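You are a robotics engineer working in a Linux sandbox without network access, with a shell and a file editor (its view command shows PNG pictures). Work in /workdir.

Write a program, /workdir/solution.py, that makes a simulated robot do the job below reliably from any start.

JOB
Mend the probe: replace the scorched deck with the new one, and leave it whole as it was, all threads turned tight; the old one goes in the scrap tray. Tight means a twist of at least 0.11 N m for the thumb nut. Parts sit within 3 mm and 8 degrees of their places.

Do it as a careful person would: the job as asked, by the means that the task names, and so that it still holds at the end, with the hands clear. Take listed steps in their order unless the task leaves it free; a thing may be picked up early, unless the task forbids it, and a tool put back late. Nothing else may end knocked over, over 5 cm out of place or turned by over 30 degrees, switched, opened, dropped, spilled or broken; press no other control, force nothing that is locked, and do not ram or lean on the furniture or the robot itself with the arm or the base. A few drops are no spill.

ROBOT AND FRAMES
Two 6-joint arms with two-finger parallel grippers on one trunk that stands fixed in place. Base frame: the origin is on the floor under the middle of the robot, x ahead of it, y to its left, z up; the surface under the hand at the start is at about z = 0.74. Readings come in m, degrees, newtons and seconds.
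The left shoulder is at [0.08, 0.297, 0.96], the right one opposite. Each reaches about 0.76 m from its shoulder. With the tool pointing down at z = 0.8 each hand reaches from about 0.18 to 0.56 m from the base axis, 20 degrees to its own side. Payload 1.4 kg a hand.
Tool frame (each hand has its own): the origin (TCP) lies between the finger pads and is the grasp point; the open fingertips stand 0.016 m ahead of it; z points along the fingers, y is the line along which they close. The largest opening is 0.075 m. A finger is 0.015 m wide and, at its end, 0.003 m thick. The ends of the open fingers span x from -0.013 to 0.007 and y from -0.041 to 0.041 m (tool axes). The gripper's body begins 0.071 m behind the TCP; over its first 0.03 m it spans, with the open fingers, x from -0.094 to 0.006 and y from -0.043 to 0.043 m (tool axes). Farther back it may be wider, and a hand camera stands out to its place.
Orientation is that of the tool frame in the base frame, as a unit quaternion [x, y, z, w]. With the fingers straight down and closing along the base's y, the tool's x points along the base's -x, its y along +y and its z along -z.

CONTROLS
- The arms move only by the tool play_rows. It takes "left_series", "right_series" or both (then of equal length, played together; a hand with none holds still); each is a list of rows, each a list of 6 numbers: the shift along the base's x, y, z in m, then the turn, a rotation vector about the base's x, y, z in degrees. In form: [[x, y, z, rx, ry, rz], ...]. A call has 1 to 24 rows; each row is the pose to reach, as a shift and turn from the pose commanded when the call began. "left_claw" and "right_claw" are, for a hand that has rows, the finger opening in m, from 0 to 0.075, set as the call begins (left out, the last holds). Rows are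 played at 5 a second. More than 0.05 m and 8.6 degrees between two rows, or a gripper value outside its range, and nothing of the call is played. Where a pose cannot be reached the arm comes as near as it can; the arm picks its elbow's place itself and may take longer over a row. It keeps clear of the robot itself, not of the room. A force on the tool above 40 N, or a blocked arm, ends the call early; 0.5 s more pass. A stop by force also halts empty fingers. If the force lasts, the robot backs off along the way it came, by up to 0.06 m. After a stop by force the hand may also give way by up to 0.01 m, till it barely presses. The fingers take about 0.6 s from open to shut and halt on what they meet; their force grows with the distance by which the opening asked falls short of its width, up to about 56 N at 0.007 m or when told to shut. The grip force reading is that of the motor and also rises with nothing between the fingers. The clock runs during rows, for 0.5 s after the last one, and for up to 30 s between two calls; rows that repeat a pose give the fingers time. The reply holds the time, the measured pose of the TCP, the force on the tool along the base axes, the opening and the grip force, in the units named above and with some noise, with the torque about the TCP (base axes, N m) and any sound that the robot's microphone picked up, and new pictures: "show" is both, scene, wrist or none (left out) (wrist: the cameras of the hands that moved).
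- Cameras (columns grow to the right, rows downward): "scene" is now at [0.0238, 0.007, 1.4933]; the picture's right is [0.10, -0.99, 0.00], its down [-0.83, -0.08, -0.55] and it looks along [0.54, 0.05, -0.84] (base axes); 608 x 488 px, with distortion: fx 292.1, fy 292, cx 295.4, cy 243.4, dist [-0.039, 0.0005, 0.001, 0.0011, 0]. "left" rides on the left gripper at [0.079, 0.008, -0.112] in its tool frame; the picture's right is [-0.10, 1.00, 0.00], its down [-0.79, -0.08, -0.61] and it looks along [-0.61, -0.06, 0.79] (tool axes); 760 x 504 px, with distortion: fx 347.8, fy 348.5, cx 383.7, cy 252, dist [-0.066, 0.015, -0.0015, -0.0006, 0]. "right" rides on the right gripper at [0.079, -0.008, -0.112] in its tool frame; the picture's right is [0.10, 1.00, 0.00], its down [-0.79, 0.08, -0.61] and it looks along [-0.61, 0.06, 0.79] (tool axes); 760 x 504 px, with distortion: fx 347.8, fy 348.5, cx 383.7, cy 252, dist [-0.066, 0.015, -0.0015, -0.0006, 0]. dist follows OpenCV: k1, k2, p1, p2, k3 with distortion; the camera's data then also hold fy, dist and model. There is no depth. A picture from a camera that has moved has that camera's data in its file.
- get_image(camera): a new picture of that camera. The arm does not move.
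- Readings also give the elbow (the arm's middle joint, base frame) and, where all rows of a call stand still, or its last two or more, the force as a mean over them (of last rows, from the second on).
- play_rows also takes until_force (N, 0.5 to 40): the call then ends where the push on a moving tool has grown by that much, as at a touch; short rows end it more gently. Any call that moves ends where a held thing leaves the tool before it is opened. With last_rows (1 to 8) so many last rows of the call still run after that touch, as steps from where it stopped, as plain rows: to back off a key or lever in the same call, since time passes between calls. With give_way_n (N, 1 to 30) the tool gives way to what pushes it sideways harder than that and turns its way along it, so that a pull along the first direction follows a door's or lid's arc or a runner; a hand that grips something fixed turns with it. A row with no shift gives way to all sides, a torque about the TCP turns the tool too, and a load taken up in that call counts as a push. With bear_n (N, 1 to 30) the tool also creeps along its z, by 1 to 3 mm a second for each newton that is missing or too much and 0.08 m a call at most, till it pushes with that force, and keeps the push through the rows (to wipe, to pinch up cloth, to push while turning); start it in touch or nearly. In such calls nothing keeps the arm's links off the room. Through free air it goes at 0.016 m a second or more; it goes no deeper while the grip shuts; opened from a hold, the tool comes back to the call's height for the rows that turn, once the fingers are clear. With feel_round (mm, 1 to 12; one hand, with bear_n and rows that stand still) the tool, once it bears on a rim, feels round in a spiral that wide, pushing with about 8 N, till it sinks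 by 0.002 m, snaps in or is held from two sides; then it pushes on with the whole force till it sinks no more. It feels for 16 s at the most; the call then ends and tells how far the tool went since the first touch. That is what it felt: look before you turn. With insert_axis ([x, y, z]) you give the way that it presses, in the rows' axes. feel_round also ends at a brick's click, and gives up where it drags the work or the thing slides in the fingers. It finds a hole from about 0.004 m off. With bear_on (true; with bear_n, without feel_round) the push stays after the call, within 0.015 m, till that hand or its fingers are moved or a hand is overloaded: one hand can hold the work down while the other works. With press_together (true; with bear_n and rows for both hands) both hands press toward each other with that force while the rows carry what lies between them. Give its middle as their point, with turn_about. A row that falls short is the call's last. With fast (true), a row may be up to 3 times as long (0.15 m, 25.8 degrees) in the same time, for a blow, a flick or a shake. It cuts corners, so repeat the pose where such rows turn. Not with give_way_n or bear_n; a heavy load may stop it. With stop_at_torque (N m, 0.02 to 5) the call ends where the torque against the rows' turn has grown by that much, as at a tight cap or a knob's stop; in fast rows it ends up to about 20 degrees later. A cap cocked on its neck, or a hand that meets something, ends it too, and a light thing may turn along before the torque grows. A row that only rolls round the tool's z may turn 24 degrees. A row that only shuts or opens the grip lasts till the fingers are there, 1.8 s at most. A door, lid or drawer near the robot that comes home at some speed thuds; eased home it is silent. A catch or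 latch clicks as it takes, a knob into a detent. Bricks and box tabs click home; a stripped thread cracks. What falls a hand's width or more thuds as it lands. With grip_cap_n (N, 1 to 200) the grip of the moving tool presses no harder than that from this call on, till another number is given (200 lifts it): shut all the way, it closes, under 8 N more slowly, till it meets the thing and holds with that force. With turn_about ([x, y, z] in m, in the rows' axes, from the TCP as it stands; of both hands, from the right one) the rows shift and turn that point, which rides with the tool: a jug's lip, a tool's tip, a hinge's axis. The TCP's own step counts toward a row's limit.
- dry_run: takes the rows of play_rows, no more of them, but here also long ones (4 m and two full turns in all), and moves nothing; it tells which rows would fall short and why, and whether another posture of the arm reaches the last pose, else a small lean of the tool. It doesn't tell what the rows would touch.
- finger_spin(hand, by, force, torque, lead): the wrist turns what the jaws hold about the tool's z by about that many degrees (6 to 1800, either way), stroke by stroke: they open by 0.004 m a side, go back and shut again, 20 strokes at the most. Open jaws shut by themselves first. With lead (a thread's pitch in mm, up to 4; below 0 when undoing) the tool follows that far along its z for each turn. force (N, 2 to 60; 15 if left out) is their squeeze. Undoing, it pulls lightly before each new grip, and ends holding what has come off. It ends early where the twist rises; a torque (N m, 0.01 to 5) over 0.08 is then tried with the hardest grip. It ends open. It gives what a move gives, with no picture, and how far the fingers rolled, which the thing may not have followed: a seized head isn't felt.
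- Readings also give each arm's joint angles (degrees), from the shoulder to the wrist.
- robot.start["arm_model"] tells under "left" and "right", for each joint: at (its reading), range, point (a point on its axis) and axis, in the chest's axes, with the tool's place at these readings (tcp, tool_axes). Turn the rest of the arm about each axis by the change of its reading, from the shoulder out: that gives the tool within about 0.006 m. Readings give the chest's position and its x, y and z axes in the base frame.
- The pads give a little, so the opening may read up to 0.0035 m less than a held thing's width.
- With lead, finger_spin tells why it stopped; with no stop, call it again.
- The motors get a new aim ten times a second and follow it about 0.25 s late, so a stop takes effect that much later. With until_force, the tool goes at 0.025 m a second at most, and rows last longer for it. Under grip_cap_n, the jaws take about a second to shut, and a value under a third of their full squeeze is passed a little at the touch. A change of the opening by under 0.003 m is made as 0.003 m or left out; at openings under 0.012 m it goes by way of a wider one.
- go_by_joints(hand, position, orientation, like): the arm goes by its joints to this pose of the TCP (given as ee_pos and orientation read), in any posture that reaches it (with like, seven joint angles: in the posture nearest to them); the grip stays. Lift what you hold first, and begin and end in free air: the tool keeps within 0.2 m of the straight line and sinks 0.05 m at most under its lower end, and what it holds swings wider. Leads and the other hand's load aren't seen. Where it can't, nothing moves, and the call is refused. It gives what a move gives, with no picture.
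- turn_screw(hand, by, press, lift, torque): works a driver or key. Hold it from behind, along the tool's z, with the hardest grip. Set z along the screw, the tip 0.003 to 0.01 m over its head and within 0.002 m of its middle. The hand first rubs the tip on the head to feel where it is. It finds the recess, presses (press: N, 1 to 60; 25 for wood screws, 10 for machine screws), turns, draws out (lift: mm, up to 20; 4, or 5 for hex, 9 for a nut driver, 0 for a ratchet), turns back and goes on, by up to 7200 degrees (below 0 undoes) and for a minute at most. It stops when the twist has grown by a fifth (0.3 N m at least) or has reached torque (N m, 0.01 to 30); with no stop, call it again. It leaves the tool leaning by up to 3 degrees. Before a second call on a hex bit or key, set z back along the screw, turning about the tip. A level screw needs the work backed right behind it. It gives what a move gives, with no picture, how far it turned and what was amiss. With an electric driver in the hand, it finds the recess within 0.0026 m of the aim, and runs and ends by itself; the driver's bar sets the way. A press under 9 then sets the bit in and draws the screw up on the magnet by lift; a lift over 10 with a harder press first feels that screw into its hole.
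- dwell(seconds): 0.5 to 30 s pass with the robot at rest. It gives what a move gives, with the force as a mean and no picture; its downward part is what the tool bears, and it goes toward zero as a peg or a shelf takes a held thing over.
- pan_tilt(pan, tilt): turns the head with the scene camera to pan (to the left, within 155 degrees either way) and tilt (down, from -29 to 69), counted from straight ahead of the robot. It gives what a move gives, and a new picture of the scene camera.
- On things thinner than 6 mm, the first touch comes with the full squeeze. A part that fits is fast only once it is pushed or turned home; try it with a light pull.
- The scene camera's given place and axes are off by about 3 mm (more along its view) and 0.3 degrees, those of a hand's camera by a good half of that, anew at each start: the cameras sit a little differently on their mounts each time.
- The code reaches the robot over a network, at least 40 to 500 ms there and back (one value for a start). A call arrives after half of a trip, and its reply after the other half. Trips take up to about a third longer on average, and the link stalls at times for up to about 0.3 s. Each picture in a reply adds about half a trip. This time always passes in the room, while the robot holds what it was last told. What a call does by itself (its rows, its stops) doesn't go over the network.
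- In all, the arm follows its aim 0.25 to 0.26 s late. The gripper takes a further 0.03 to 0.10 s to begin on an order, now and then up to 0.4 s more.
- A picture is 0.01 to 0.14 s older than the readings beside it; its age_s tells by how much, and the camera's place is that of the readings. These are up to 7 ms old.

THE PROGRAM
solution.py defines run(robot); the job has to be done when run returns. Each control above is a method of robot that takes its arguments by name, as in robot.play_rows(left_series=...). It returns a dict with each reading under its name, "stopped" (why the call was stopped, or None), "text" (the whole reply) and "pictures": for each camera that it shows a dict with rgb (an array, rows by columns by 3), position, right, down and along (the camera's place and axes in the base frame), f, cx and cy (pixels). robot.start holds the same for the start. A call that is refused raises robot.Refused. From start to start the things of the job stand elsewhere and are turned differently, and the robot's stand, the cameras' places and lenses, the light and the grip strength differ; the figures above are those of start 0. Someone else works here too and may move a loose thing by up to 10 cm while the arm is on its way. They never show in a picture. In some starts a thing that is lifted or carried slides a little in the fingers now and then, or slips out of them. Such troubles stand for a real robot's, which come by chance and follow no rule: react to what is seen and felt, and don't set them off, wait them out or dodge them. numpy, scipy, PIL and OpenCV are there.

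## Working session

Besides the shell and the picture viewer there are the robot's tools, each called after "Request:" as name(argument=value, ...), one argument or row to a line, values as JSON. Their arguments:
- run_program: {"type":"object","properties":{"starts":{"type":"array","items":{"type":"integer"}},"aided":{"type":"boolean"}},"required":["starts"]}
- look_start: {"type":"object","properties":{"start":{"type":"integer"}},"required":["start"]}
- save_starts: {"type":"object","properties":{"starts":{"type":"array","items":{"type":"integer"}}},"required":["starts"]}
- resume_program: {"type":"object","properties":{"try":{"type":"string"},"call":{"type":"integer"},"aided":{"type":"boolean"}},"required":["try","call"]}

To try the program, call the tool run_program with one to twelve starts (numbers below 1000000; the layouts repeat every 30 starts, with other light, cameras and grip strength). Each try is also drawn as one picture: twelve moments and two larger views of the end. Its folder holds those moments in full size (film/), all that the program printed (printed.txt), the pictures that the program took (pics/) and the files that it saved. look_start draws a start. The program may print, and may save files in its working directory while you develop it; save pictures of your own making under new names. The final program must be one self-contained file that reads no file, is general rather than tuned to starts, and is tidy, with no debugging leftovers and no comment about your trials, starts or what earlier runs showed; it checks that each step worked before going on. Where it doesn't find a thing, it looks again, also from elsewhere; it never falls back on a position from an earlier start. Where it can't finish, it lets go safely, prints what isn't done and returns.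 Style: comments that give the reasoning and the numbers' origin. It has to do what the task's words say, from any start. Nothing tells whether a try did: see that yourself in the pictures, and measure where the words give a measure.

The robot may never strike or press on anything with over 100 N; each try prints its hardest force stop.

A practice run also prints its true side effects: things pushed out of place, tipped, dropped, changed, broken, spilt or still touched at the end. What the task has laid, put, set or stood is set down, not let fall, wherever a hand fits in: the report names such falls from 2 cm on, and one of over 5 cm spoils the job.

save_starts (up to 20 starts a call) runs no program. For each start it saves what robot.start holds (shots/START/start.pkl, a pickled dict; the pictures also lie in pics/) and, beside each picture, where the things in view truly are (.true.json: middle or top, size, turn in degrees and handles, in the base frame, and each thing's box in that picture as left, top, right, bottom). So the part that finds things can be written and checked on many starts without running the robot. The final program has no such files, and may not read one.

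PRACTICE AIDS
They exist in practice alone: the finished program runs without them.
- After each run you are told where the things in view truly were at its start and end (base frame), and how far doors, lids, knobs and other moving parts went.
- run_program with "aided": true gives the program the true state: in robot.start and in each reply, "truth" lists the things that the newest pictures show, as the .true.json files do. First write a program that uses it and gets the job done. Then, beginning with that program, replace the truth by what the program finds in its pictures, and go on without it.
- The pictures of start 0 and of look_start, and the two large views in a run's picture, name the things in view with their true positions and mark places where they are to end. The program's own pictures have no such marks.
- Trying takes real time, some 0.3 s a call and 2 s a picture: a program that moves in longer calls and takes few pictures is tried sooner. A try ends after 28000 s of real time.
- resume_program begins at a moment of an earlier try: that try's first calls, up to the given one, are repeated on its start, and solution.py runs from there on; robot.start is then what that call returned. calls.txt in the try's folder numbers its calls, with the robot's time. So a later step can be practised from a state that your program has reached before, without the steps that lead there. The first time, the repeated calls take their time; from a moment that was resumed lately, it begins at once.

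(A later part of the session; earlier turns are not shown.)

Request:
run_program(
  starts=[2010,2011,2012,2013,2014,2015,2016,2017,2018,2019],
)

```text
start 2010: the program ran to its end; ended at 834 s after 436 calls; force stops 0; side effects: none; picture: runs/041_start2010/film.png
truly, at the start (base frame, m): probe base middle [0.528, 0.15, 0.802], turned -118.0 degrees; new deck middle [0.526, -0.16, 0.749], turned 144.0 degrees; camera deck middle [0.528, 0.15, 0.797], turned -118.0 degrees; compass deck middle [0.528, 0.15, 0.815], turned -118.0 degrees; radio deck middle [0.528, 0.15, 0.833], turned -118.0 degrees; probe shell middle [0.528, 0.15, 0.806], turned -118.0 degrees; probe lid middle [0.528, 0.15, 0.847], turned -118.0 degrees; thumb nut middle [0.528, 0.15, 0.859], turned -118.0 degrees; scorched deck middle [0.528, 0.15, 0.779], turned -118.0 degrees; scrap tray top [0.446, 0.022, 0.744], turned 11.0 degrees; scrap tray middle [0.446, 0.022, 0.752], turned 11.0 degrees; main spar middle [0.64, 0.397, 0.759], turned 0.0 degrees; servo rib middle [0.568, 0.494, 0.761], turned -90.0 degrees; rear spar middle [0.64, 0.433, 0.758], turned 0.0 degrees; wing rib middle [0.567, 0.547, 0.76], turned -90.0 degrees; spar rest middle [0.64, 0.415, 0.747], turned 0.0 degrees
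truly, at the end (base frame, m): probe base middle [0.534, 0.154, 0.802], turned 3.0 degrees; new deck middle [0.534, 0.154, 0.779], turned 4.0 degrees; camera deck middle [0.534, 0.155, 0.797], turned 5.0 degrees; compass deck middle [0.534, 0.155, 0.815], turned 2.0 degrees; radio deck middle [0.534, 0.155, 0.833], turned 2.0 degrees; probe shell middle [0.534, 0.154, 0.806], turned 2.0 degrees; probe lid middle [0.534, 0.154, 0.847], turned 2.0 degrees; thumb nut middle [0.534, 0.154, 0.859], turned 46.0 degrees; scorched deck middle [0.447, 0.037, 0.753], turned -177.0 degrees; scrap tray top [0.45, 0.023, 0.744], turned 11.0 degrees; servo rib middle [0.568, 0.494, 0.761], turned -90.0 degrees; wing rib middle [0.567, 0.547, 0.76], turned -90.0 degrees; wing rib middle [0.572, 0.584, 0.762], turned -90.0 degrees; wing rib middle [0.564, 0.621, 0.759], turned -90.0 degrees; rib holder middle [0.572, 0.555, 0.748], turned -90.0 degrees; rear spar middle [0.64, 0.433, 0.758], turned 0.0 degrees
Done: the new deck is in, the nut is tight and the scorched deck is in the tray.

start 2011: the program ran to its end; ended at 920 s after 480 calls; force stops 0; side effects: none; picture: runs/041_start2011/film.png
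truly, at the start (base frame, m): probe base middle [0.52, 0.193, 0.802], turned -100.0 degrees; new deck middle [0.492, 0.113, 0.749], turned 103.0 degrees; camera deck middle [0.52, 0.193, 0.797], turned -100.0 degrees; compass deck middle [0.52, 0.193, 0.815], turned -100.0 degrees; radio deck middle [0.52, 0.193, 0.833], turned -100.0 degrees; probe shell middle [0.52, 0.193, 0.806], turned -100.0 degrees; probe lid middle [0.52, 0.193, 0.847], turned -100.0 degrees; thumb nut middle [0.52, 0.193, 0.859], turned -100.0 degrees; scorched deck middle [0.52, 0.193, 0.779], turned -100.0 degrees; scrap tray top [0.55, -0.04, 0.744], turned -90.0 degrees; scrap tray middle [0.55, -0.04, 0.752], turned -90.0 degrees; main spar middle [0.54, 0.447, 0.759], turned 0.0 degrees; rear spar middle [0.54, 0.483, 0.758], turned 0.0 degrees; spar rest middle [0.54, 0.465, 0.747], turned 0.0 degrees; servo rib middle [0.468, 0.544, 0.761], turned -90.0 degrees
truly, at the end (base frame, m): probe base middle [0.496, 0.201, 0.802], turned -70.0 degrees; new deck middle [0.496, 0.201, 0.779], turned -70.0 degrees; camera deck middle [0.496, 0.201, 0.797], turned -69.0 degrees; compass deck middle [0.496, 0.201, 0.815], turned -69.0 degrees; radio deck middle [0.496, 0.201, 0.833], turned -71.0 degrees; probe shell middle [0.496, 0.201, 0.806], turned 113.0 degrees; probe lid middle [0.496, 0.201, 0.847], turned -71.0 degrees; thumb nut middle [0.496, 0.201, 0.859], turned -79.0 degrees; scorched deck middle [0.548, -0.041, 0.753], turned -173.0 degrees; scrap tray top [0.55, -0.04, 0.744], turned -90.0 degrees; servo rib middle [0.468, 0.544, 0.761], turned -90.0 degrees; wing rib middle [0.467, 0.597, 0.76], turned -90.0 degrees; rear spar middle [0.54, 0.483, 0.758], turned 0.0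 degrees; wing rib middle [0.472, 0.634, 0.762], turned -90.0 degrees; rib holder middle [0.472, 0.605, 0.748], turned -90.0 degrees; main spar middle [0.54, 0.447, 0.759], turned 0.0 degrees
Trouble: the left arm was stopped: stopped in row 6 (left hand): the held thing left the tool; the commanded pose is now the measured one
Trouble: the left arm was stopped: stopped in row 5 (left hand): the held thing left the tool; the commanded pose is now the measured one
Done: the new deck is in, the nut is tight and the scorched deck is in the tray.

start 2012: the program ran to its end; ended at 830 s after 407 calls; force stops 0; side effects: none; picture: runs/041_start2012/film.png
truly, at the start (base frame, m): probe base middle [0.448, 0.146, 0.802], turned -61.0 degrees; new deck middle [0.73, 0.268, 0.749], turned -3.0 degrees; camera deck middle [0.448, 0.146, 0.797], turned -61.0 degrees; compass deck middle [0.448, 0.146, 0.815], turned -61.0 degrees; radio deck middle [0.448, 0.146, 0.833], turned -61.0 degrees; probe shell middle [0.448, 0.146, 0.806], turned -61.0 degrees; probe lid middle [0.448, 0.146, 0.847], turned -61.0 degrees; thumb nut middle [0.448, 0.146, 0.859], turned -61.0 degrees; scorched deck middle [0.448, 0.146, 0.779], turned -61.0 degrees; scrap tray top [0.697, 0.062, 0.744], turned 48.0 degrees
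truly, at the end (base frame, m): probe base middle [0.45, 0.144, 0.802], turned -6.0 degrees; new deck middle [0.45, 0.145, 0.779], turned -6.0 degrees; camera deck middle [0.45, 0.145, 0.797], turned -7.0 degrees; compass deck middle [0.45, 0.145, 0.815], turned -8.0 degrees; radio deck middle [0.45, 0.145, 0.833], turned -7.0 degrees; probe shell middle [0.45, 0.144, 0.806], turned -6.0 degrees; probe lid middle [0.45, 0.144, 0.847], turned -6.0 degrees; thumb nut middle [0.45, 0.144, 0.859], turned -32.0 degrees; scorched deck middle [0.686, 0.061, 0.753], turned -84.0 degrees; scrap tray top [0.697, 0.062, 0.744], turned 48.0 degrees
Done: the new deck is in, the nut is tight and the scorched deck is in the tray.

start 2013: the program ran to its end; ended at 749 s after 400 calls; force stops 0; side effects: none; picture: runs/041_start2013/film.png
truly, at the start (base frame, m): probe base middle [0.484, 0.186, 0.802], turned -134.0 degrees; new deck middle [0.36, -0.079, 0.749], turned 55.0 degrees; camera deck middle [0.484, 0.186, 0.797], turned -134.0 degrees; compass deck middle [0.484, 0.186, 0.815], turned -134.0 degrees; radio deck middle [0.484, 0.186, 0.833], turned -134.0 degrees; probe shell middle [0.484, 0.186, 0.806], turned -134.0 degrees; probe lid middle [0.484, 0.186, 0.847], turned -134.0 degrees; thumb nut middle [0.484, 0.186, 0.859], turned -134.0 degrees; scorched deck middle [0.484, 0.186, 0.779], turned -134.0 degrees; scrap tray top [0.55, -0.09, 0.744], turned -90.0 degrees; scrap tray middle [0.55, -0.09, 0.752], turned -90.0 degrees; main spar middle [0.54, 0.397, 0.759], turned 0.0 degrees; rear spar middle [0.54, 0.433, 0.758], turned 0.0 degrees
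truly, at the end (base frame, m): probe base middle [0.482, 0.178, 0.802], turned -81.0 degrees; new deck middle [0.482, 0.178, 0.779], turned -81.0 degrees; camera deck middle [0.482, 0.178, 0.797], turned -79.0 degrees; compass deck middle [0.482, 0.178, 0.815], turned -80.0 degrees; radio deck middle [0.482, 0.178, 0.833], turned -82.0 degrees; probe shell middle [0.482, 0.179, 0.806], turned -81.0 degrees; probe lid middle [0.482, 0.179, 0.847], turned -82.0 degrees; thumb nut middle [0.482, 0.178, 0.859], turned 60.0 degrees; scorched deck middle [0.548, -0.093, 0.753], turned 146.0 degrees; scrap tray top [0.55, -0.09, 0.744], turned -90.0 degrees; servo rib middle [0.468, 0.494, 0.761], turned -90.0 degrees; wing rib middle [0.467, 0.547, 0.76], turned -90.0 degrees; wing rib middle [0.472, 0.584, 0.762], turned -90.0 degrees; rib holder middle [0.472, 0.555, 0.748], turned -90.0 degrees; wing rib middle [0.464, 0.621, 0.759], turned -90.0 degrees; rear spar middle [0.54, 0.433, 0.758], turned 0.0 degrees
Trouble: the scorched deck is not where it was
Done: the new deck is in, the nut is tight and the scorched deck is in the tray.

start 2014: the program ran to its end; ended at 765 s after 426 calls; force stops 0; side effects: none; picture: runs/041_start2014/film.png
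truly, at the start (base frame, m): probe base middle [0.494, 0.092, 0.802], turned -41.0 degrees; new deck middle [0.502, 0.2, 0.749], turned -144.0 degrees; camera deck middle [0.494, 0.092, 0.797], turned -41.0 degrees; compass deck middle [0.494, 0.092, 0.815], turned -41.0 degrees; radio deck middle [0.494, 0.092, 0.833], turned -41.0 degrees; probe shell middle [0.494, 0.092, 0.806], turned -41.0 degrees; probe lid middle [0.494, 0.092, 0.847], turned -41.0 degrees; thumb nut middle [0.494, 0.092, 0.859], turned -41.0 degrees; scorched deck middle [0.494, 0.092, 0.779], turned -41.0 degrees; scrap tray top [0.46, -0.069, 0.744], turned -82.0 degrees; scrap tray middle [0.46, -0.069, 0.752], turned -82.0 degrees; main spar middle [0.64, 0.397, 0.759], turned 0.0 degrees; rear spar middle [0.64, 0.433, 0.758], turned 0.0 degrees; servo rib middle [0.568, 0.494, 0.761], turned -90.0 degrees; spar rest middle [0.64, 0.415, 0.747], turned 0.0 degrees
truly, at the end (base frame, m): probe base middle [0.5, 0.089, 0.802], turned -30.0 degrees; new deck middle [0.499, 0.089, 0.779], turned -31.0 degrees; camera deck middle [0.5, 0.089, 0.797], turned -31.0 degrees; compass deck middle [0.5, 0.089, 0.815], turned -31.0 degrees; radio deck middle [0.5, 0.089, 0.833], turned -31.0 degrees; probe shell middle [0.5, 0.09, 0.806], turned -31.0 degrees; probe lid middle [0.5, 0.089, 0.847], turned -31.0 degrees; thumb nut middle [0.5, 0.089, 0.859], turned -51.0 degrees; scorched deck middle [0.444, -0.069, 0.753], turned -107.0 degrees; scrap tray top [0.459, -0.065, 0.744], turned -82.0 degrees; servo rib middle [0.568, 0.494, 0.761], turned -90.0 degrees; wing rib middle [0.567, 0.547, 0.76], turned -90.0 degrees; wing rib middle [0.571, 0.584, 0.762], turned -90.0 degrees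; wing rib middle [0.563, 0.621, 0.759], turned -90.0 degrees; rib holder middle [0.572, 0.555, 0.748], turned -90.0 degrees; rear spar middle [0.64, 0.433, 0.758], turned 0.0 degrees
Trouble: the left arm was stopped: stopped in row 5 (left hand): the held thing left the tool; the commanded pose is now the measured one
Done: the new deck is in, the nut is tight and the scorched deck is in the tray.

start 2015: the program ran to its end; ended at 963 s after 470 calls; force stops 0; side effects: none; picture: runs/041_start2015/film.png
truly, at the start (base frame, m): probe base middle [0.532, 0.266, 0.802], turned -140.0 degrees; new deck middle [0.679, 0.249, 0.749], turned -4.0 degrees; camera deck middle [0.532, 0.266, 0.797], turned -140.0 degrees; compass deck middle [0.532, 0.266, 0.815], turned -140.0 degrees; radio deck middle [0.532, 0.266, 0.833], turned -140.0 degrees; probe shell middle [0.532, 0.266, 0.806], turned -140.0 degrees; probe lid middle [0.532, 0.266, 0.847], turned -140.0 degrees; thumb nut middle [0.532, 0.266, 0.859], turned -140.0 degrees; scorched deck middle [0.532, 0.266, 0.779], turned -140.0 degrees; scrap tray top [0.7, 0.06, 0.744], turned -90.0 degrees
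truly, at the end (base frame, m): probe base middle [0.53, 0.266, 0.802], turned -17.0 degrees; new deck middle [0.53, 0.266, 0.779], turned -18.0 degrees; camera deck middle [0.53, 0.267, 0.797], turned -16.0 degrees; compass deck middle [0.53, 0.267, 0.815], turned -16.0 degrees; radio deck middle [0.53, 0.267, 0.833], turned -18.0 degrees; probe shell middle [0.53, 0.266, 0.806], turned -17.0 degrees; probe lid middle [0.529, 0.267, 0.847], turned -19.0 degrees; thumb nut middle [0.53, 0.266, 0.859], turned -48.0 degrees; scorched deck middle [0.689, 0.07, 0.753], turned -146.0 degrees; scrap tray top [0.7, 0.06, 0.744], turned -90.0 degrees
Done: the new deck is in, the nut is tight and the scorched deck is in the tray.

start 2016: the program ran to its end; ended at 843 s after 446 calls; force stops 0; side effects: none; picture: runs/041_start2016/film.png
truly, at the start (base frame, m): probe base middle [0.56, 0.239, 0.802], turned -124.0 degrees; new deck middle [0.502, 0.102, 0.749], turned 161.0 degrees; camera deck middle [0.56, 0.239, 0.797], turned -124.0 degrees; compass deck middle [0.56, 0.239, 0.815], turned -124.0 degrees; radio deck middle [0.56, 0.239, 0.833], turned -124.0 degrees; probe shell middle [0.56, 0.239, 0.806], turned -124.0 degrees; probe lid middle [0.56, 0.239, 0.847], turned -124.0 degrees; thumb nut middle [0.56, 0.239, 0.859], turned -124.0 degrees; scorched deck middle [0.56, 0.239, 0.779], turned -124.0 degrees; scrap tray top [0.467, -0.021, 0.744], turned -148.0 degrees; scrap tray middle [0.467, -0.021, 0.752], turned -148.0 degrees; main spar middle [0.59, 0.447, 0.759], turned 0.0 degrees; rear spar middle [0.59, 0.483, 0.758], turned 0.0 degrees; servo rib middle [0.518, 0.544, 0.761], turned -90.0 degrees; spar rest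 middle [0.59, 0.465, 0.747], turned 0.0 degrees; wing rib middle [0.517, 0.597, 0.76], turned -90.0 degrees
truly, at the end (base frame, m): probe base middle [0.561, 0.231, 0.802], turned -84.0 degrees; new deck middle [0.561, 0.231, 0.779], turned -84.0 degrees; camera deck middle [0.561, 0.231, 0.797], turned -84.0 degrees; compass deck middle [0.561, 0.231, 0.815], turned -82.0 degrees; radio deck middle [0.561, 0.231, 0.833], turned -84.0 degrees; probe shell middle [0.561, 0.23, 0.806], turned -84.0 degrees; probe lid middle [0.56, 0.23, 0.847], turned -85.0 degrees; thumb nut middle [0.561, 0.231, 0.859], turned 57.0 degrees; scorched deck middle [0.465, -0.021, 0.753], turned -170.0 degrees; scrap tray top [0.464, -0.023, 0.744], turned -148.0 degrees; servo rib middle [0.518, 0.544, 0.761], turned -90.0 degrees; wing rib middle [0.517, 0.597, 0.76], turned -90.0 degrees; rear spar middle [0.59, 0.483, 0.758], turned 0.0 degrees; wing rib middle [0.522, 0.634, 0.762], turned -90.0 degrees; main spar middle [0.59, 0.447, 0.759], turned 0.0 degrees; rib holder middle [0.522, 0.605, 0.748], turned -90.0 degrees
Done: the new deck is in, the nut is tight and the scorched deck is in the tray.

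start 2017: the program ran to its end; ended at 814 s after 421 calls; force stops 0; side effects: none; picture: runs/041_start2017/film.png
truly, at the start (base frame, m): probe base middle [0.454, 0.277, 0.802], turned -83.0 degrees; new deck middle [0.361, 0.147, 0.749], turned -118.0 degrees; camera deck middle [0.454, 0.276, 0.797], turned -83.0 degrees; compass deck middle [0.454, 0.276, 0.815], turned -84.0 degrees; radio deck middle [0.454, 0.276, 0.833], turned -84.0 degrees; probe shell middle [0.454, 0.277, 0.806], turned -83.0 degrees; probe lid middle [0.454, 0.277, 0.847], turned -83.0 degrees; thumb nut middle [0.454, 0.277, 0.859], turned -83.0 degrees; scorched deck middle [0.454, 0.277, 0.779], turned -83.0 degrees; scrap tray top [0.55, 0.06, 0.744], turned -90.0 degrees; scrap tray middle [0.55, 0.06, 0.752], turned -90.0 degrees; main spar middle [0.54, 0.547, 0.759], turned 0.0 degrees; rear spar middle [0.54, 0.583, 0.758], turned 0.0 degrees
truly, at the end (base frame, m): probe base middle [0.459, 0.274, 0.802], turned -74.0 degrees; new deck middle [0.459, 0.274, 0.779], turned -74.0 degrees; camera deck middle [0.459, 0.275, 0.797], turned -73.0 degrees; compass deck middle [0.459, 0.275, 0.815], turned -73.0 degrees; radio deck middle [0.459, 0.275, 0.833], turned -75.0 degrees; probe shell middle [0.459, 0.274, 0.806], turned -75.0 degrees; probe lid middle [0.459, 0.275, 0.847], turned -75.0 degrees; thumb nut middle [0.459, 0.274, 0.859], turned -94.0 degrees; scorched deck middle [0.541, 0.058, 0.753], turned -130.0 degrees; scrap tray top [0.55, 0.057, 0.744], turned -90.0 degrees; main spar middle [0.54, 0.547, 0.759], turned 0.0 degrees; servo rib middle [0.468, 0.644, 0.761], turned -90.0 degrees; rear spar middle [0.54, 0.583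, 0.758], turned 0.0 degrees; wing rib middle [0.467, 0.697, 0.76], turned -90.0 degrees; spar rest middle [0.54, 0.565, 0.747], turned 0.0 degrees; rib holder middle [0.472, 0.705, 0.748], turned -90.0 degrees
Done: the new deck is in, the nut is tight and the scorched deck is in the tray.

start 2018: the program ran to its end; ended at 958 s after 435 calls; force stops 0; side effects: none; picture: runs/041_start2018/film.png
truly, at the start (base frame, m): probe base middle [0.461, 0.229, 0.802], turned -179.0 degrees; new deck middle [0.301, 0.181, 0.749], turned -120.0 degrees; camera deck middle [0.461, 0.229, 0.797], turned -179.0 degrees; compass deck middle [0.461, 0.229, 0.815], turned -179.0 degrees; radio deck middle [0.461, 0.229, 0.833], turned -179.0 degrees; probe shell middle [0.461, 0.229, 0.806], turned -179.0 degrees; probe lid middle [0.461, 0.229, 0.847], turned -179.0 degrees; thumb nut middle [0.461, 0.229, 0.859], turned -179.0 degrees; scorched deck middle [0.461, 0.229, 0.779], turned -179.0 degrees; scrap tray top [0.585, 0.107, 0.744], turned 88.0 degrees; scrap tray middle [0.585, 0.107, 0.752], turned 88.0 degrees; main spar middle [0.59, 0.497, 0.759], turned 0.0 degrees
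truly, at the end (base frame, m): probe base middle [0.461, 0.229, 0.802], turned -94.0 degrees; new deck middle [0.462, 0.229, 0.779], turned -94.0 degrees; camera deck middle [0.461, 0.229, 0.797], turned -93.0 degrees; compass deck middle [0.461, 0.23, 0.815], turned -95.0 degrees; radio deck middle [0.461, 0.229, 0.833], turned -94.0 degrees; probe shell middle [0.462, 0.229, 0.806], turned -94.0 degrees; probe lid middle [0.461, 0.23, 0.847], turned -94.0 degrees; thumb nut middle [0.461, 0.229, 0.859], turned -99.0 degrees; scorched deck middle [0.581, 0.107, 0.753], turned -180.0 degrees; scrap tray top [0.585, 0.107, 0.744], turned 88.0 degrees; servo rib middle [0.518, 0.594, 0.761], turned -90.0 degrees; wing rib middle [0.517, 0.647, 0.76], turned -90.0 degrees; rear spar middle [0.59, 0.533, 0.758], turned 0.0 degrees; main spar middle [0.59, 0.497, 0.759], turned 0.0 degrees; wing rib middle [0.522, 0.684, 0.762], turned -90.0 degrees; rib holder middle [0.522, 0.655, 0.748], turned -90.0 degrees
Trouble: the left arm was stopped: stopped in row 16 (left hand): the held thing left the tool; the commanded pose is now the measured one
Done: the new deck is in, the nut is tight and the scorched deck is in the tray.

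start 2019: the program ran to its end; ended at 891 s after 455 calls; force stops 0; side effects: none; picture: runs/041_start2019/film.png
truly, at the start (base frame, m): probe base middle [0.539, 0.153, 0.802], turned -121.0 degrees; new deck middle [0.567, 0.047, 0.749], turned -49.0 degrees; camera deck middle [0.539, 0.153, 0.797], turned -121.0 degrees; compass deck middle [0.539, 0.153, 0.815], turned -121.0 degrees; radio deck middle [0.539, 0.153, 0.833], turned -121.0 degrees; probe shell middle [0.539, 0.153, 0.806], turned -121.0 degrees; probe lid middle [0.539, 0.153, 0.847], turned -121.0 degrees; thumb nut middle [0.539, 0.153, 0.859], turned -121.0 degrees; scorched deck middle [0.539, 0.153, 0.779], turned -121.0 degrees; scrap tray top [0.566, -0.081, 0.744], turned -176.0 degrees; scrap tray middle [0.566, -0.081, 0.752], turned -176.0 degrees
truly, at the end (base frame, m): probe base middle [0.54, 0.148, 0.802], turned -5.0 degrees; new deck middle [0.54, 0.148, 0.779], turned -6.0 degrees; camera deck middle [0.54, 0.148, 0.797], turned -4.0 degrees; compass deck middle [0.54, 0.148, 0.815], turned -4.0 degrees; radio deck middle [0.54, 0.148, 0.833], turned -5.0 degrees; probe shell middle [0.54, 0.148, 0.806], turned -5.0 degrees; probe lid middle [0.541, 0.148, 0.847], turned -6.0 degrees; thumb nut middle [0.54, 0.148, 0.859], turned 113.0 degrees; scorched deck middle [0.566, -0.085, 0.753], turned -131.0 degrees; scrap tray top [0.566, -0.081, 0.744], turned -176.0 degrees; servo rib middle [0.568, 0.494, 0.761], turned -90.0 degrees; wing rib middle [0.567, 0.547, 0.76], turned -90.0 degrees; wing rib middle [0.572, 0.584, 0.762], turned -90.0 degrees; wing rib middle [0.564, 0.621, 0.759], turned -90.0 degrees; rib holder middle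 [0.572, 0.555, 0.748], turned -90.0 degrees; rear spar middle [0.64, 0.433, 0.758], turned 0.0 degrees
Done: the new deck is in, the nut is tight and the scorched deck is in the tray.
```

View /workdir/runs/041_start2011/film.png

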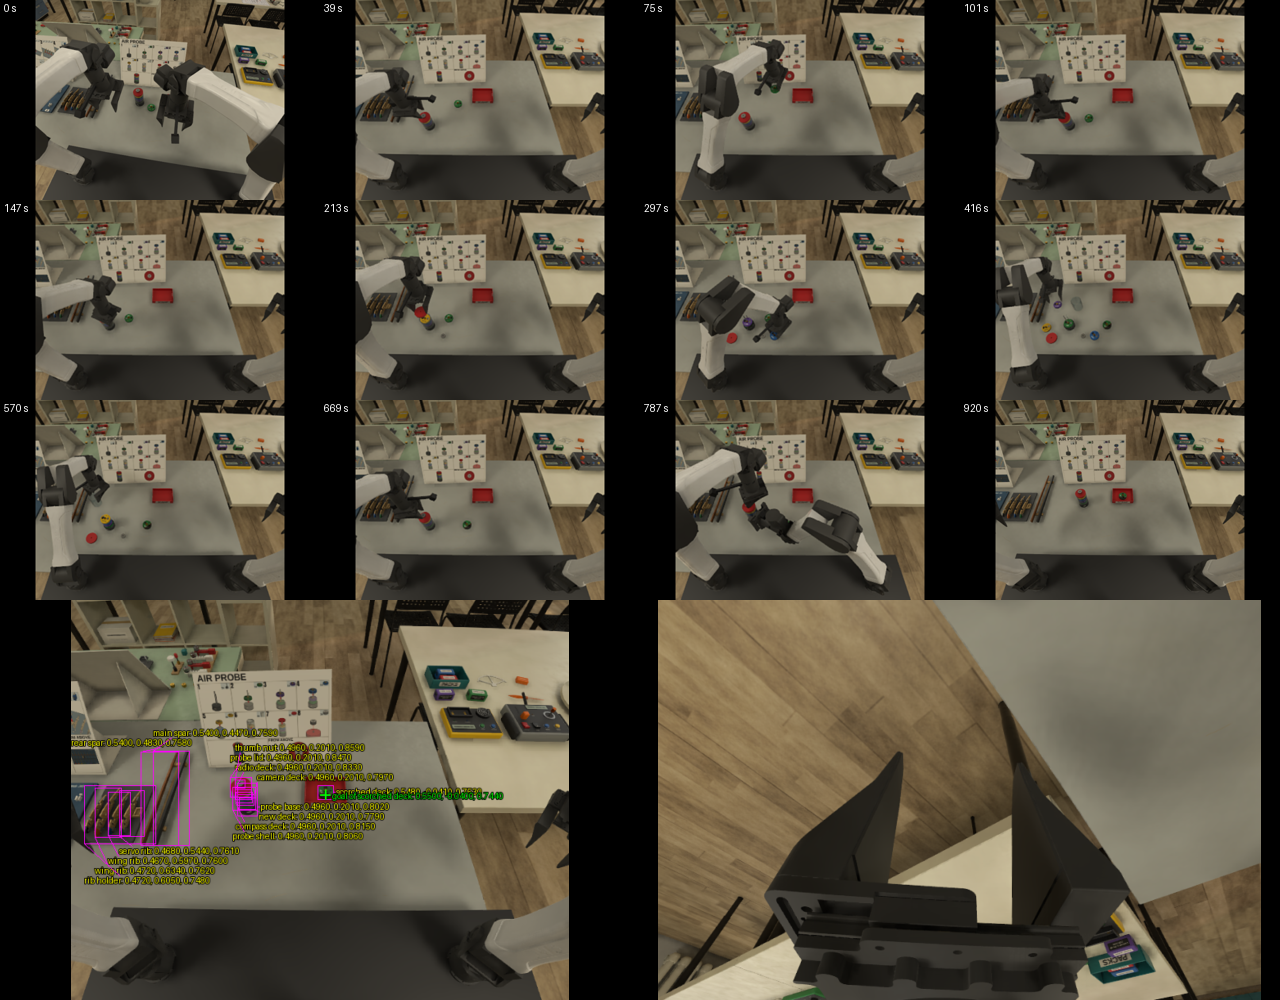

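```bash
cd /workdir && cat runs/041_start2011/printed.txt; grep -n -i "left the tool" runs/041_start2011/calls.txt | head; wc -l runs/041_start2011/calls.txt; ls runs/041_start2011 runs/041_start2011/film; cat src/g_job.py
```

```text
Trouble: the left arm was stopped: stopped in row 6 (left hand): the held thing left the tool; the commanded pose is now the measured one
Trouble: the left arm was stopped: stopped in row 5 (left hand): the held thing left the tool; the commanded pose is now the measured one
Done: the new deck is in, the nut is tight and the scorched deck is in the tray.
480 runs/041_start2011/calls.txt
runs/041_start2011:
calls.txt
film
film.png
pics
printed.txt
solution.py

runs/041_start2011/film:
00_0s.png
01_39s.png
02_75s.png
03_101s.png
04_147s.png
05_213s.png
06_297s.png
07_416s.png
08_570s.png
09_669s.png
10_787s.png
11_920s.png


# ---------------------------------------------------------------------------------------------
# The job
# ---------------------------------------------------------------------------------------------

STROKE = 108  # degrees to either side; the wrist rolls 118
UNDO, DO_UP = 1, -1  # the thread is right-handed: 0.8 mm a turn, 5 mm long
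# Where the two hands meet, for a left working arm: well within both arms' reach, clear of the trunk, and
# so high that the camera under the level hand passes over the tray.
MEETING, LIFT = np.array([0.35, 0.21]), 0.1
TIGHT, TIGHTEN_TO = 0.11, 0.19  # N m; the readings scatter by 0.03, hence the margin


class Job(Bench):
    origin = spot = None  # where the probe stood, and where it is worked on
    caught = None  # a part that has slipped and hangs on top of the key rod or of the decks
    hands_together = False

    # ----- Where the probe stands

    def find_things(self):
        missing = [self.probe, self.tray, self.new]
        for pan in (0, 20, -20):
            missing = missing and self.survey(missing, pan)
        for thing in dict.fromkeys([*missing, self.probe]):  # a close look at the probe also shows the arm's errors
            self.search(thing)
        self.origin = self.probe.p = at(self.probe.p)

    def choose_spot(self):
        """Choose the working arm and the probe's place: that arm lifts straight up over the rod only within
        0.33 m of its shoulder."""
        probe, rest = self.probe, self.others(self.probe)
        self.worker, self.helper = sorted(self.arms, key=lambda arm: apart(probe.p, arm.shoulder))
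        spots = np.vstack([probe.p, self.table.spots(probe.radius + 0.012)])
        near = apart(spots, self.worker.shoulder)
        gap = np.min([thing.gap(spots) for thing in rest], axis=0)
        fit = (near > 0.22) & (near < 0.33) & (gap > probe.radius + 0.03)
        cost = apart(spots, probe.p) / 0.2 + abs(near - 0.29) / 0.08 + np.maximum(0.12 - gap, 0) / 0.02

        def bother(p):
            """What it costs to get at the new deck and the tray, with the probe standing at p."""
            origin, probe.p = probe.p, p
            grip, drop = self.best_grip(self.new, self.new.p, 0, anyhow), min(self.tray_drops().values())
            probe.p = origin
            return min(grip[0] if grip else 20, 20) + min(drop, 20)

        least = bother(None)
        best = cheapest(list(zip(cost[fit], spots[fit])), lambda p: 0.5 * (bother(p) - least))
        if best is None:
            raise Trouble("there is no free place to work on the probe")
        self.spot = best[1]
        log("SPOT", self.worker.side, self.spot * 1e3, "cost %.1f" % best[0])

    def move_probe(self, p):
        """Carry the probe by its nut, without turning it, and low, so that it would stay upright if it slipped."""
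        probe, start = self.probe, at(self.probe.p)
        if apart(start, p) < 0.005 and probe in self.on_table:
            return

        def goal(arm, pitch, twist):
            swing = wrap(-twist - arm.bearing(p))
            turn = abs(swing - np.clip(swing, -95, 95))
            return turn / 10 + hindrance(arm, probe, p, np.clip(swing, -95, 95), pitch, self.others(probe))

        arm = self.fetch(probe, goal)
        heading = arm.bearing(p) + np.clip(wrap(-arm.held_as()[1] - arm.bearing(p)), -95, 95)
        start = at(probe.p)
        way = np.linspace(start, p, 20)
        clear = (all(thing.gap(way).min() > probe.radius + 0.02 for thing in self.others(probe))
                 and (self.table.room(way[apart(way, start) > 0.1]) > probe.radius).all())
        height = (0.018 if clear else self.tray.top + 0.02) * UP
        log("CARRY", p * 1e3, heading, height)
        self.see_held(arm, arm.go(*arm.holding(start + height, heading_of(arm.R)), step=0.01, look=True))
        self.see_held(arm, arm.go(*arm.holding(p + height, heading), look=True))
        self.set_down(arm, p, heading)

    def calibrate(self):
        """Four looks at the standing probe, from all round, show most of the arm's errors."""
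        arm, probe = self.worker, self.probe
        for swing in (100, 35, -35, -100):
            R = orient(arm.bearing(probe.p) + swing)
            self.locate(arm, self.travel(arm, at(probe.p, 0.165), R, opening=self.nut.opening, look=True), probe)
        log("CALIBRATED", deg(arm.x[:9]))

    # ----- The nut

    def see_nut(self, view):
        """Find the probe under the open hand; returns by how much the nut stands above the lid."""
        probe = self.probe
        fit = Fit(view, probe.shape(), probe.p, np.eye(3), (3, 4, 1.5, 1), (16, 6))
        note(view, fit, "lid", probe.p)
        if fit.good < 0.5:
            raise Lost(probe)
        if probe in self.on_table:
            self.worker.watched = None
            self.worker.learn(view, fit, probe)
        # In the other hand it may lean, and then it is the place straight under the nut that counts.
        probe.p = at(fit.p) if probe in self.on_table else fit.p + ROD_TOP * (fit.R[:, 2] - UP)
        face = Shape().ring(11.7, 126).ring(HOLE, 126)  # of the nut when it is down on the lid
        nut = Fit(view, face, fit.p + 0.0025 * UP, fit.R, (0.3, 3, 0.01, 0.01), (8, 3))
        note(view, nut, "nut", fit.p)
        if nut.good < 0.5:
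            raise Trouble("the nut is not on the rod")
        log("   RISE %.2f" % ((nut.p - fit.p) @ fit.R[:, 2] * 1e3))
        return (nut.p - fit.p) @ fit.R[:, 2]

    def over_nut(self, swing):
        """Bring the open hand over the nut, swung so far from straight out; returns the nut's rise."""
        R = orient(self.worker.bearing(self.probe.p) + swing)
        return self.see_nut(self.travel(self.worker, at(self.probe.p, 0.16), R, opening=self.nut.opening, look=True))

    def strokes(self, way):
        """Turn the nut with the probe on the table, pressing down so that the base does not turn along.
        Yields the nut's rise before each stroke."""
        arm, shift, rise = self.worker, np.zeros(3), self.over_nut(-way * STROKE)
        start, end = arm.bearing(self.probe.p) + way * STROKE * np.array([-1, 1])
        yield rise
        arm.settle(grip_point(self.probe, self.probe.p, orient(start)), orient(start))
        for _ in range(20):  # eleven strokes are the whole thread
            press = 13 if way == UNDO and rise < 0.0005 else 8
            aims, last = arm.roll(np.r_[self.probe.p[:2], arm.p[2]], start, end, press)
            arm.play([arm.aim, arm.q, *aims, aims[-1], last], opening=0.0, squeeze=200, fast=True)
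            p = grip_point(self.probe, self.probe.p, orient(start))
            aims, _ = arm.roll(p + shift, end, start, lift=0.003)
            view = arm.play([arm.aim, *aims], opening=self.nut.opening, fast=True, look=True)
            shift += 0.4 * (p - arm.p)
            rise = self.see_nut(view)
            yield rise
        raise Trouble("the nut does not follow the thread")

    def unscrew(self):
        spare = 0  # strokes made with the nut at the top of the thread
        for k, rise in enumerate(self.strokes(UNDO)):
            if k == 3 and rise < 0.0007:  # three strokes are 1.4 mm: the base turns along
                self.in_both_hands(UNDO)
                raise Trouble("the nut was too tight to be undone on the table")
            spare = spare + 1 if k and rise > 0.0044 else 0
            if spare > 2:
                return

    def screw_down(self):
        for rise in self.strokes(DO_UP):
            if rise < 0.0014:  # a stroke is 0.5 mm and must not meet the lid, or it spins the probe
                return

    def take_base(self):
        """The helper comes in level and takes the base of the lifted probe, which it sees from the side."""
        arm, (p, R) = self.helper, self.worker.carried()
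        shape = Shape().solid(29, 0, 30).ring(29, 0, DARK).ring(29, 30).flank(29, 0, 30, DARK).flank(29, 0, 30, DARK)
        for part in (self.new, *self.decks, self.lid):
            r, z0, z1 = np.array([part.radius, part.seat, part.seat + part.face]) / MM
            shape.solid(r, z0, z1).ring(r, z0).ring(r, z1).flank(r, z0, z1)
        level = orient(arm.bearing(p), 80)
        arm.travel(p + 0.013 * UP - 0.12 * level[:, 2], level, self.travel_height(arm), opening=0.075)
        self.hands_together = True
        # This arm's errors are not measured, so the first look may be 30 mm and 6 degrees off.
        shifts = MM * lattice([0], [-18, 0, 18], [-18, 0, 18]) @ turned(arm.bearing(p)).T
        doubt, spans = (10, 8, 4, 1), (24, 8)
        for back in (0.07, 0.04, 0.015, 0.0):
            turn = rot(np.cross(UP, R[:, 2])) @ level
            tcp = p + 0.013 * R[:, 2] - turn @ [-0.002, 0, 0.008 + back]
            view = arm.go(tcp, turn, step=0.012, look=True)
            if norm(arm.p - tcp) > 0.008:
                raise Trouble("the other hand does not get to the base")
            fit = max((Fit(view, shape, p + shift, R, doubt, spans) for shift in shifts), key=lambda fit: fit.good)
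            note(view, fit, "base", p)
            if fit.good > 0.5:
                p, R, shifts, doubt, spans = fit.p, fit.R, [0], (4, 4, 1, 1), (16, 5)
            elif back > 0.03:  # closer than that the hand shades the probe, and the last fit will do
                raise Trouble("the other hand does not see the probe")
        arm.relax(6, opening=0.0, squeeze=40)
        log("   helper shut", arm.opening)
        if not arm.grips(2 * self.probe.radius):
            raise Trouble("the other hand missed the base")

    def regrip(self, heading):
        """With the base in the other hand: let go of the nut, turn back to this heading, and take it anew."""
        arm, probe = self.worker, self.probe
        p, probe.p = arm.p, arm.carried()[0]
        for lift in (0.003, 0.02, 0.02):
            arm.relax(3, opening=self.nut.opening)
            view = arm.play(arm.roll(p + lift * UP, heading_of(arm.R), heading)[0], fast=True, look=True)
            with suppress(Trouble):
                self.see_nut(view)
            arm.settle(grip_point(probe, probe.p, orient(heading)), orient(heading), 0.002, 0.002)
            arm.relax(5, opening=0.0)
            arm.note_grip(probe.p, np.eye(3))
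            if arm.grips(self.nut.width):
                return
        raise Trouble("the fingers missed the nut")

    def wring(self, start, end):
        """Turn the nut against the other hand, feeling the twist in both wrists; returns the last twist."""
        arm, way, twists = self.worker, np.sign(end - start), [0.0]
        self.helper.relax(load=WEIGHT)
        arm.load = 0
        for stroke in range(9 if way == DO_UP else 1):  # nine strokes are 3 mm of thread
            if stroke:
                self.regrip(start)
            p, heading = arm.p, start
            while abs(end - heading) > 4:
                step = way * min(24 if max(twists[-2:]) < 0.09 or way == UNDO else 10, abs(end - heading))
                aims, _ = arm.roll(p, heading, heading + step)
                arm.play(aims[1:] + aims[-1:] * 2)
                self.helper.read(arm.reply)
                heading += step
                twists.append(way * (self.helper.torque[2] - arm.torque[2]) / 2)
                log("   twist %.0f %.3f" % (heading - start, twists[-1]), arm.torque, self.helper.torque, "lag %.2f" % deg(arm.aim[5] - arm.q[5]), (arm.p - p) * 1e3, truth("base", "nut"))
                if abs(wrap(heading_of(arm.R) - heading)) > 12:  # 0.4 N m would hold it back by 3 degrees
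                    raise Trouble("the wrist does not follow")
                # A long turn at one twist is the fingers slipping on the nut: they give no more.
                if way == DO_UP and (np.mean(twists[-2:]) > TIGHTEN_TO or sum(np.array(twists) > TIGHT + 0.03) > 12):
                    return np.mean(twists[-2:])
        return np.mean(twists[-2:])

    def part_hands(self):
        """The helper lets go of the base and backs off, but not before the other hand has the nut."""
        worker, helper = self.worker, self.helper
        if helper.grips(2 * self.probe.radius) and not worker.grips(self.nut.width):
            self.regrip(worker.bearing(worker.p))
        worker.relax(load=WEIGHT)
        helper.relax(4, opening=0.075)
        back = helper.p - 0.1 * helper.R[:, 2]
        if helper.reach(back, helper.R) is not None:  # else it has not come near yet
            helper.go(back)
        self.hands_together = False

    def in_both_hands(self, way):
        """The table's friction holds the base against no more than about 0.1 N m, and a hand that lies level
        can't get down to it there. So one hand lifts the probe by the nut, and the other holds the base."""
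        arm, meeting = self.worker, at(MEETING * [1, self.worker.outward], LIFT)
        # The stroke is short on the inner side, where the hand's body would pass close over the other hand.
        swings = sorted(arm.outward * np.array([STROKE, -48]))[::way]
        self.over_nut(swings[0])
        self.spot = at(self.probe.p)
        self.close_on(arm, self.probe, orient(arm.bearing(self.spot) + swings[0]), self.see_nut)
        self.see_held(arm, arm.go(arm.p + LIFT * UP, step=0.012, look=True))
        start, end = arm.bearing(meeting) + swings
        self.see_held(arm, arm.go(*arm.holding(meeting, start), look=True))
        self.take_base()
        twist = self.wring(start, end)
        self.part_hands()
        self.lower_probe(arm, self.spot)
        return twist

    def lower_probe(self, arm, p):
        """Bring the held probe over p at the height that it has, and stand it there."""
        self.rest(arm.other)
        heading = heading_of(arm.R) + arm.bearing(p) - arm.bearing(arm.p)
        arm.go(*arm.holding(np.r_[p[:2], arm.carried()[0][2]], heading))
        self.see_held(arm, arm.go(*arm.holding(p + 0.012 * UP, heading), step=0.015, look=True))
        self.set_down(arm, p, heading)

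    def tighten(self):
        if self.in_both_hands(DO_UP) < TIGHT + 0.02:
            raise Trouble("the nut does not come tight")

    # ----- Parts off and on

    def see_probe(self, view):
        """A close look past what the hand holds; returns how far the probe is off the table."""
        fit = Fit(view, self.probe.shape(), self.probe.p, np.eye(3), (3, 1.5, 0.3, 1))
        note(view, fit, "probe", self.probe.p)
        if fit.good < 0.4:
            raise Lost(self.probe)
        self.probe.p = at(fit.p)
        return fit.p[2] - TABLE

    def slide(self, height, heading, step=0.005, look=False):
        """Move the held part along the rod; returns by how much it stays above that height."""
        arm = self.worker
        p, R = arm.holding(at(self.probe.p, height), heading)
        view = arm.go(p, R, step=step, look=look)
        log("   slide %.0f" % (height * 1e3), (arm.p - p) * 1e3, arm.force)
        if look:
            self.see_held(arm, view)
            if self.see_probe(view) > 0.003:
                raise Trouble(f"the probe comes up with the {arm.held.name}")
        return arm.p[2] - p[2]

    def wiggle(self, heading):
        """Circle round the rod, barely bearing down, so that a rim that has caught on a deck slips off it."""
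        arm = self.worker
        p, R = arm.holding(at(self.probe.p), heading)
        middle = np.r_[p[:2], arm.p[2] - 0.001]
        arm.play(arm.lead(arm.path((middle + turned(yaw) @ [0.002, 0, 0], R) for yaw in range(0, 361, 60))))

    def take_off(self, part):
        log("OFF", part.name)
        arm, heading = self.worker, self.worker.bearing(self.probe.p)
        level, self.caught = KEY_TOP if part is self.caught else part.seat, None
        part.p, R = at(self.probe.p, level), orient(heading, part.pitch)
        p = grip_point(part, part.p, R)

        def look(view):
            if part is self.old:  # soot hides its edges and its marks, so go by the base and the other decks
                self.locate(arm, view, self.probe, 0.015)
                part.p, part.R = at(self.probe.p, level), turned(self.decks[0].home)
            else:
                self.locate(arm, view, part, 0.015, level)

        look(self.travel(arm, np.r_[p[:2], max(p[2] + 0.035, TABLE + 0.15)], R, opening=part.opening, look=True))
        # Under these two lies something at least as wide, which the fingertips must not catch.
        self.close_on(arm, part, R, look, 0.002 * (part in (self.lid, self.old)))
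        if part is self.lid and arm.p[2] < grip_point(part, part.p, R)[2]:
            self.release(arm)
            self.stack.append(part)
            raise Trouble("the fingers may have caught the shell too")
        if part is not self.nut and part.home is None:
            part.home = yaw_of(part.R)
        try:
            heights = np.linspace(level + 0.008, ROD_TOP + 0.008, int((ROD_TOP - level) / 0.035) + 2)
            for height in heights:
                self.slide(height, heading, 0.008, look=True)
        except Trouble:
            if part is self.nut and arm.opening > part.width - 0.005:  # it is still on the thread
                self.slide(part.seat - 0.002, heading)
                self.release(arm)
                self.stack.append(part)
            raise

    def onto_probe(self, part):
        """The goal of a part that is to go on: held as it came off, and so turned that the wrist has room."""
        def goal(arm, pitch, twist):
            swing = 0 if part.home is None else abs(wrap(part.home - twist - arm.bearing(self.probe.p)))
            return swing / 45 if arm is self.worker and abs(pitch - part.pitch) < 5 and swing < 75 else np.inf
        return goal

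    def put_on(self, part):
        arm = self.fetch(part, self.onto_probe(part))
        log("ON", part.name)
        heading = arm.bearing(self.probe.p) if part.home is None else part.home - arm.held_as()[1]
        # The clear shell's height is seen only to 3 mm, so it hovers higher. The top deck is level with the key rod.
        mouth, hover = (KEY_TOP, 0.006) if part is self.shell else (ROD_TOP, 0.003)
        view = self.travel(arm, *arm.holding(at(self.probe.p, ROD_TOP + 0.02), heading), look=True)
        self.see_held(arm, view)
        self.see_probe(view)
        for _ in range(6):
            for _ in range(3):
                arm.settle(*arm.holding(at(self.probe.p, mouth + hover), heading), 0.0008)
                view = arm.hold(look=True)
                self.see_held(arm, view)
                self.see_probe(view)
                log("   off", (part.p - at(self.probe.p, mouth)) * 1e3)
                if apart(part.p, self.probe.p) < 0.001:
                    break
            if self.slide(mouth - 0.007, heading) < 0.003:
                break
            self.slide(mouth + 0.01, heading, look=True)
        else:
            raise Trouble(f"the {part.name} does not go over the rod")
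        if part.keyed:
            heading = part.home - arm.held_as()[1]
            for turn in (0, 4, -4, 8, -8, 12, -12):  # the key hole has 2 degrees of play each way
                self.slide(KEY_TOP + 0.003, heading + turn, 0.008)
                if self.slide(KEY_TOP - 0.007, heading + turn) < 0.003:
                    heading += turn
                    break
            else:
                self.slide(ROD_TOP + 0.01, heading, 0.008, look=True)
                self.park(arm, self.onto_probe(part))  # on the table its key hole is looked for anew
                raise Trouble(f"the {part.name} does not take the key rod")
        height = arm.carried()[0][2] - TABLE
        for level in np.linspace(height, part.seat - 0.003, int(abs(height - part.seat) / 0.015) + 2)[1:]:
            for _ in range(3):
                if self.slide(level, heading, 0.006) < 0.006:
                    break
                self.wiggle(heading)
            else:
                raise Trouble(f"the {part.name} sticks")
        self.release(arm)
        self.stack.append(part)
        if part.keyed:
            self.key_at(yaw_of(part.R))
        view = arm.go(np.r_[arm.p[:2], max(TABLE + 0.15, arm.p[2] + 0.03)], look=True)
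        if self.locate(arm, view, part, 0.012, part.seat) > 0.004:
            raise Trouble(f"the {part.name} is not down on its seat")

    def key_at(self, yaw):
        for deck in (self.new, *self.decks):
            deck.home = yaw

    def remove(self, part):
        if part in self.stack:
            if part is self.nut:
                self.unscrew()
            self.take_off(part)
        if self.worker.held is part:
            self.park(self.worker, self.into_tray() if part is self.old else self.onto_probe(part))
            if part in self.decks:  # on the probe the rod may have hidden its key hole; now it is in plain sight
                part.home = self.worker.bearing(self.probe.p) + yaw_of(part.R) - heading_of(self.worker.R)
        if part is self.decks[0]:  # all decks sit on one key rod: take the middle one of the three yaws
            self.key_at(min((deck.home for deck in self.decks),
                            key=lambda yaw: sum(abs(wrap(deck.home - yaw)) for deck in self.decks)))

    def refit(self, part):
        if part in self.stack:  # it fell down the rod or was let go too high: take it up again
            self.take_off(part)
        self.put_on(part)

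    # ----- The two decks

    def bring_near(self):
        """Stand the new deck where it can be taken for the probe, while there is still room to move."""
        goal = self.onto_probe(self.new)
        grip = self.new in self.on_table and self.best_grip(self.new, self.new.p, 0, goal)
        if not grip or grip[0] > 1.5:
            self.park(self.fetch(self.new, anyhow), goal)

    def tray_drop(self, arm, pitch):
        """The cheapest (cost, place in the tray's frame, swing, lean) to stand the old deck in the tray.
        Pitching the hand 5 degrees more leans the deck a little, but reaches 16 mm farther."""
        def surcharge(offset, swing, lean):
            p = at(self.tray.p + self.tray.R @ offset, self.tray.floor)
            return hindrance(arm, self.old, p, swing, pitch + lean, self.others(self.old), self.old.width + 0.01)

        options = [(norm(offset) / 0.04 + abs(swing) / 90 + lean / 2, offset, swing, lean)
                   for offset in MM * lattice(range(-27, 28, 9), range(-14, 15, 7), [0])
                   for swing in SWINGS[:5] for lean in (0, 5) if not lean or pitch > 45]
        return cheapest(options, surcharge) or [np.inf]

    def tray_drops(self):
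        pitches = self.old.pitch, *PITCHES
        return {(arm, pitch): self.tray_drop(arm, pitch)[0] for arm in self.arms for pitch in pitches}

    def into_tray(self):
        """The goal of the old deck: a grip that gets it into the tray nearly as well as the best one."""
        drops = self.tray_drops()

        def goal(arm, pitch, twist):
            cost = drops[arm, min((self.old.pitch, *PITCHES), key=lambda planned: abs(planned - pitch))]
            return cost if cost < min(drops.values()) + 3 else np.inf
        return goal

    def scrap(self):
        old, tray = self.old, self.tray
        if old in self.on_table and tray.contains(old):
            return
        if min(self.tray_drops().values()) == np.inf:
            raise Lost(tray)  # out of reach as last seen: look again
        arm = self.fetch(old, self.into_tray())
        for height in (0.06, 0.035):
            _, *drop = self.tray_drop(arm, arm.held_as()[0])
            if not drop:
                raise Trouble("the scrap tray is out of reach")
            offset, swing, lean = drop
            p = at(tray.p + tray.R @ offset, tray.floor)
            heading, pitch = arm.bearing(p) + swing, arm.held_as()[0] + lean
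            log("SCRAP", arm.side, drop, p * 1e3, pitch, "cost %.1f" % _)
            tcp, R = arm.holding(p + height * UP, heading, pitch)
            view = self.travel(arm, tcp, R, look=True) if height > 0.05 else arm.go(tcp, R, look=True)
            self.see_held(arm, view)
            self.locate(arm, view, tray)
        self.set_down(arm, at(tray.p + tray.R @ offset, tray.floor), heading, pitch, old.width + 0.01)
        if not tray.contains(old):
            raise Trouble("the scorched deck is not in the tray")

    # ----- All in order

    def fell_on_rod(self, arm, part):
        """Whether a part that has left the fingers over the probe is on it, on its seat or caught higher up."""
        if part is self.probe or apart(part.p, self.probe.p) > 0.01:
            return False
        if part.p[2] < TABLE + ROD_TOP - 0.004 and part.seat > KEY_TOP or part.p[2] < TABLE + KEY_TOP - 0.004:
            return True
        view = arm.go(np.r_[arm.p[:2], max(arm.p[2] + 0.01, TABLE + 0.165)], look=True)
        levels = np.array([part.seat, max(part.seat, KEY_TOP)])
        fit = max((find_thing(view, part, 0.008, level, arm.doubt(part.p), lambda p: True) for level in levels),
                  key=lambda fit: fit.good)
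        note(view, fit, "dropped " + part.name, part.p)
        if fit.good < 0.5 or apart(fit.p, self.probe.p) > 0.008:
            return False
        self.caught = part if np.abs(fit.p[2] - TABLE - levels).argmin() else None
        return True

    def recover(self, trouble):
        """Take stock after a step has failed: what has left the fingers, and where and how things lie now."""
        lost = [trouble.thing] if isinstance(trouble, Lost) else []
        reply = self.robot.dwell(seconds=1)
        for arm in self.arms:
            arm.read(reply)
        if self.hands_together:
            self.part_hands()
        for arm in self.arms:
            part, arm.watched = arm.held, None
            if part is not None and arm.opening < part.width - 0.005:
                self.release(arm)
                if self.fell_on_rod(arm, part):
                    self.stack.append(part)
                else:
                    part.p, part.R, part.fallen = at(part.p), turned(yaw_of(part.R)), part is not self.probe
                    self.on_table.append(part)
                    lost.append(part)
            if arm.held is self.probe:
                p = arm.carried()[0]
                self.lower_probe(arm, self.spot if p[2] > TABLE + 0.03 else at(p))
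            arm.rise(self.travel_height(arm))
        for thing in lost:
            self.search(self.probe if thing in self.stack else thing)
        for part in [*self.on_table, *(arm.held for arm in self.arms if arm.held is not None)]:
            if part is self.old and self.tray.contains(part):  # there it may lie as it likes
                part.fallen = False
            if part.fallen:
                self.stand_up(part)

    def attempt(self, step, *arguments):
        """Each step starts from the state that it finds, so it can simply be tried again."""
        trouble = None
        for _ in range(6):
            try:
                if trouble is not None:
                    self.recover(trouble)
                return step(*arguments)
            except (Trouble, self.robot.Refused) as error:
                trouble = error
                print(f"Trouble: {trouble}")
                log("TROUBLE", trouble)
        raise Trouble(str(trouble))

    def steps(self):
        upper = [*self.decks, self.shell, self.lid, self.nut]
        yield "find the probe, the new deck and the tray", self.find_things
        yield "choose a place to work", self.choose_spot
        yield "bring the probe near", self.move_probe, self.spot
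        yield "measure the arm's errors", self.calibrate
        yield "look over the table", self.survey, []
        yield "lay the new deck ready", self.bring_near
        for part in [*upper[::-1], self.old]:
            yield f"take off the {part.name}", self.remove, part
        for part in [self.new, *upper]:
            yield f"put on the {part.name}", self.refit, part
        yield "screw the nut down", self.screw_down
        yield "tighten the nut", self.tighten
        yield "put the scorched deck in the tray", self.scrap
        yield "put the probe back", self.move_probe, self.origin

    def finish(self):
        """Put down whatever is still held, and take the hands away."""
        with suppress(Trouble, self.robot.Refused):
            self.recover(None)
        for arm in self.arms * 3:
            with suppress(Trouble, self.robot.Refused):
                if arm.held is self.probe:
                    self.lower_probe(arm, self.spot)
                elif arm.held is not None:
                    self.lay_down(arm)
                self.rest(arm)


def run(robot):
    job = Job(robot)
    for task, *step in job.steps():
        log("STEP", task)
        try:
            job.attempt(*step)
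        except Trouble as trouble:
            print(f"Not done: could not {task} ({trouble}), nor what comes after it.")
            break
    else:
        print("Done: the new deck is in, the nut is tight and the scorched deck is in the tray.")
    job.finish()
```

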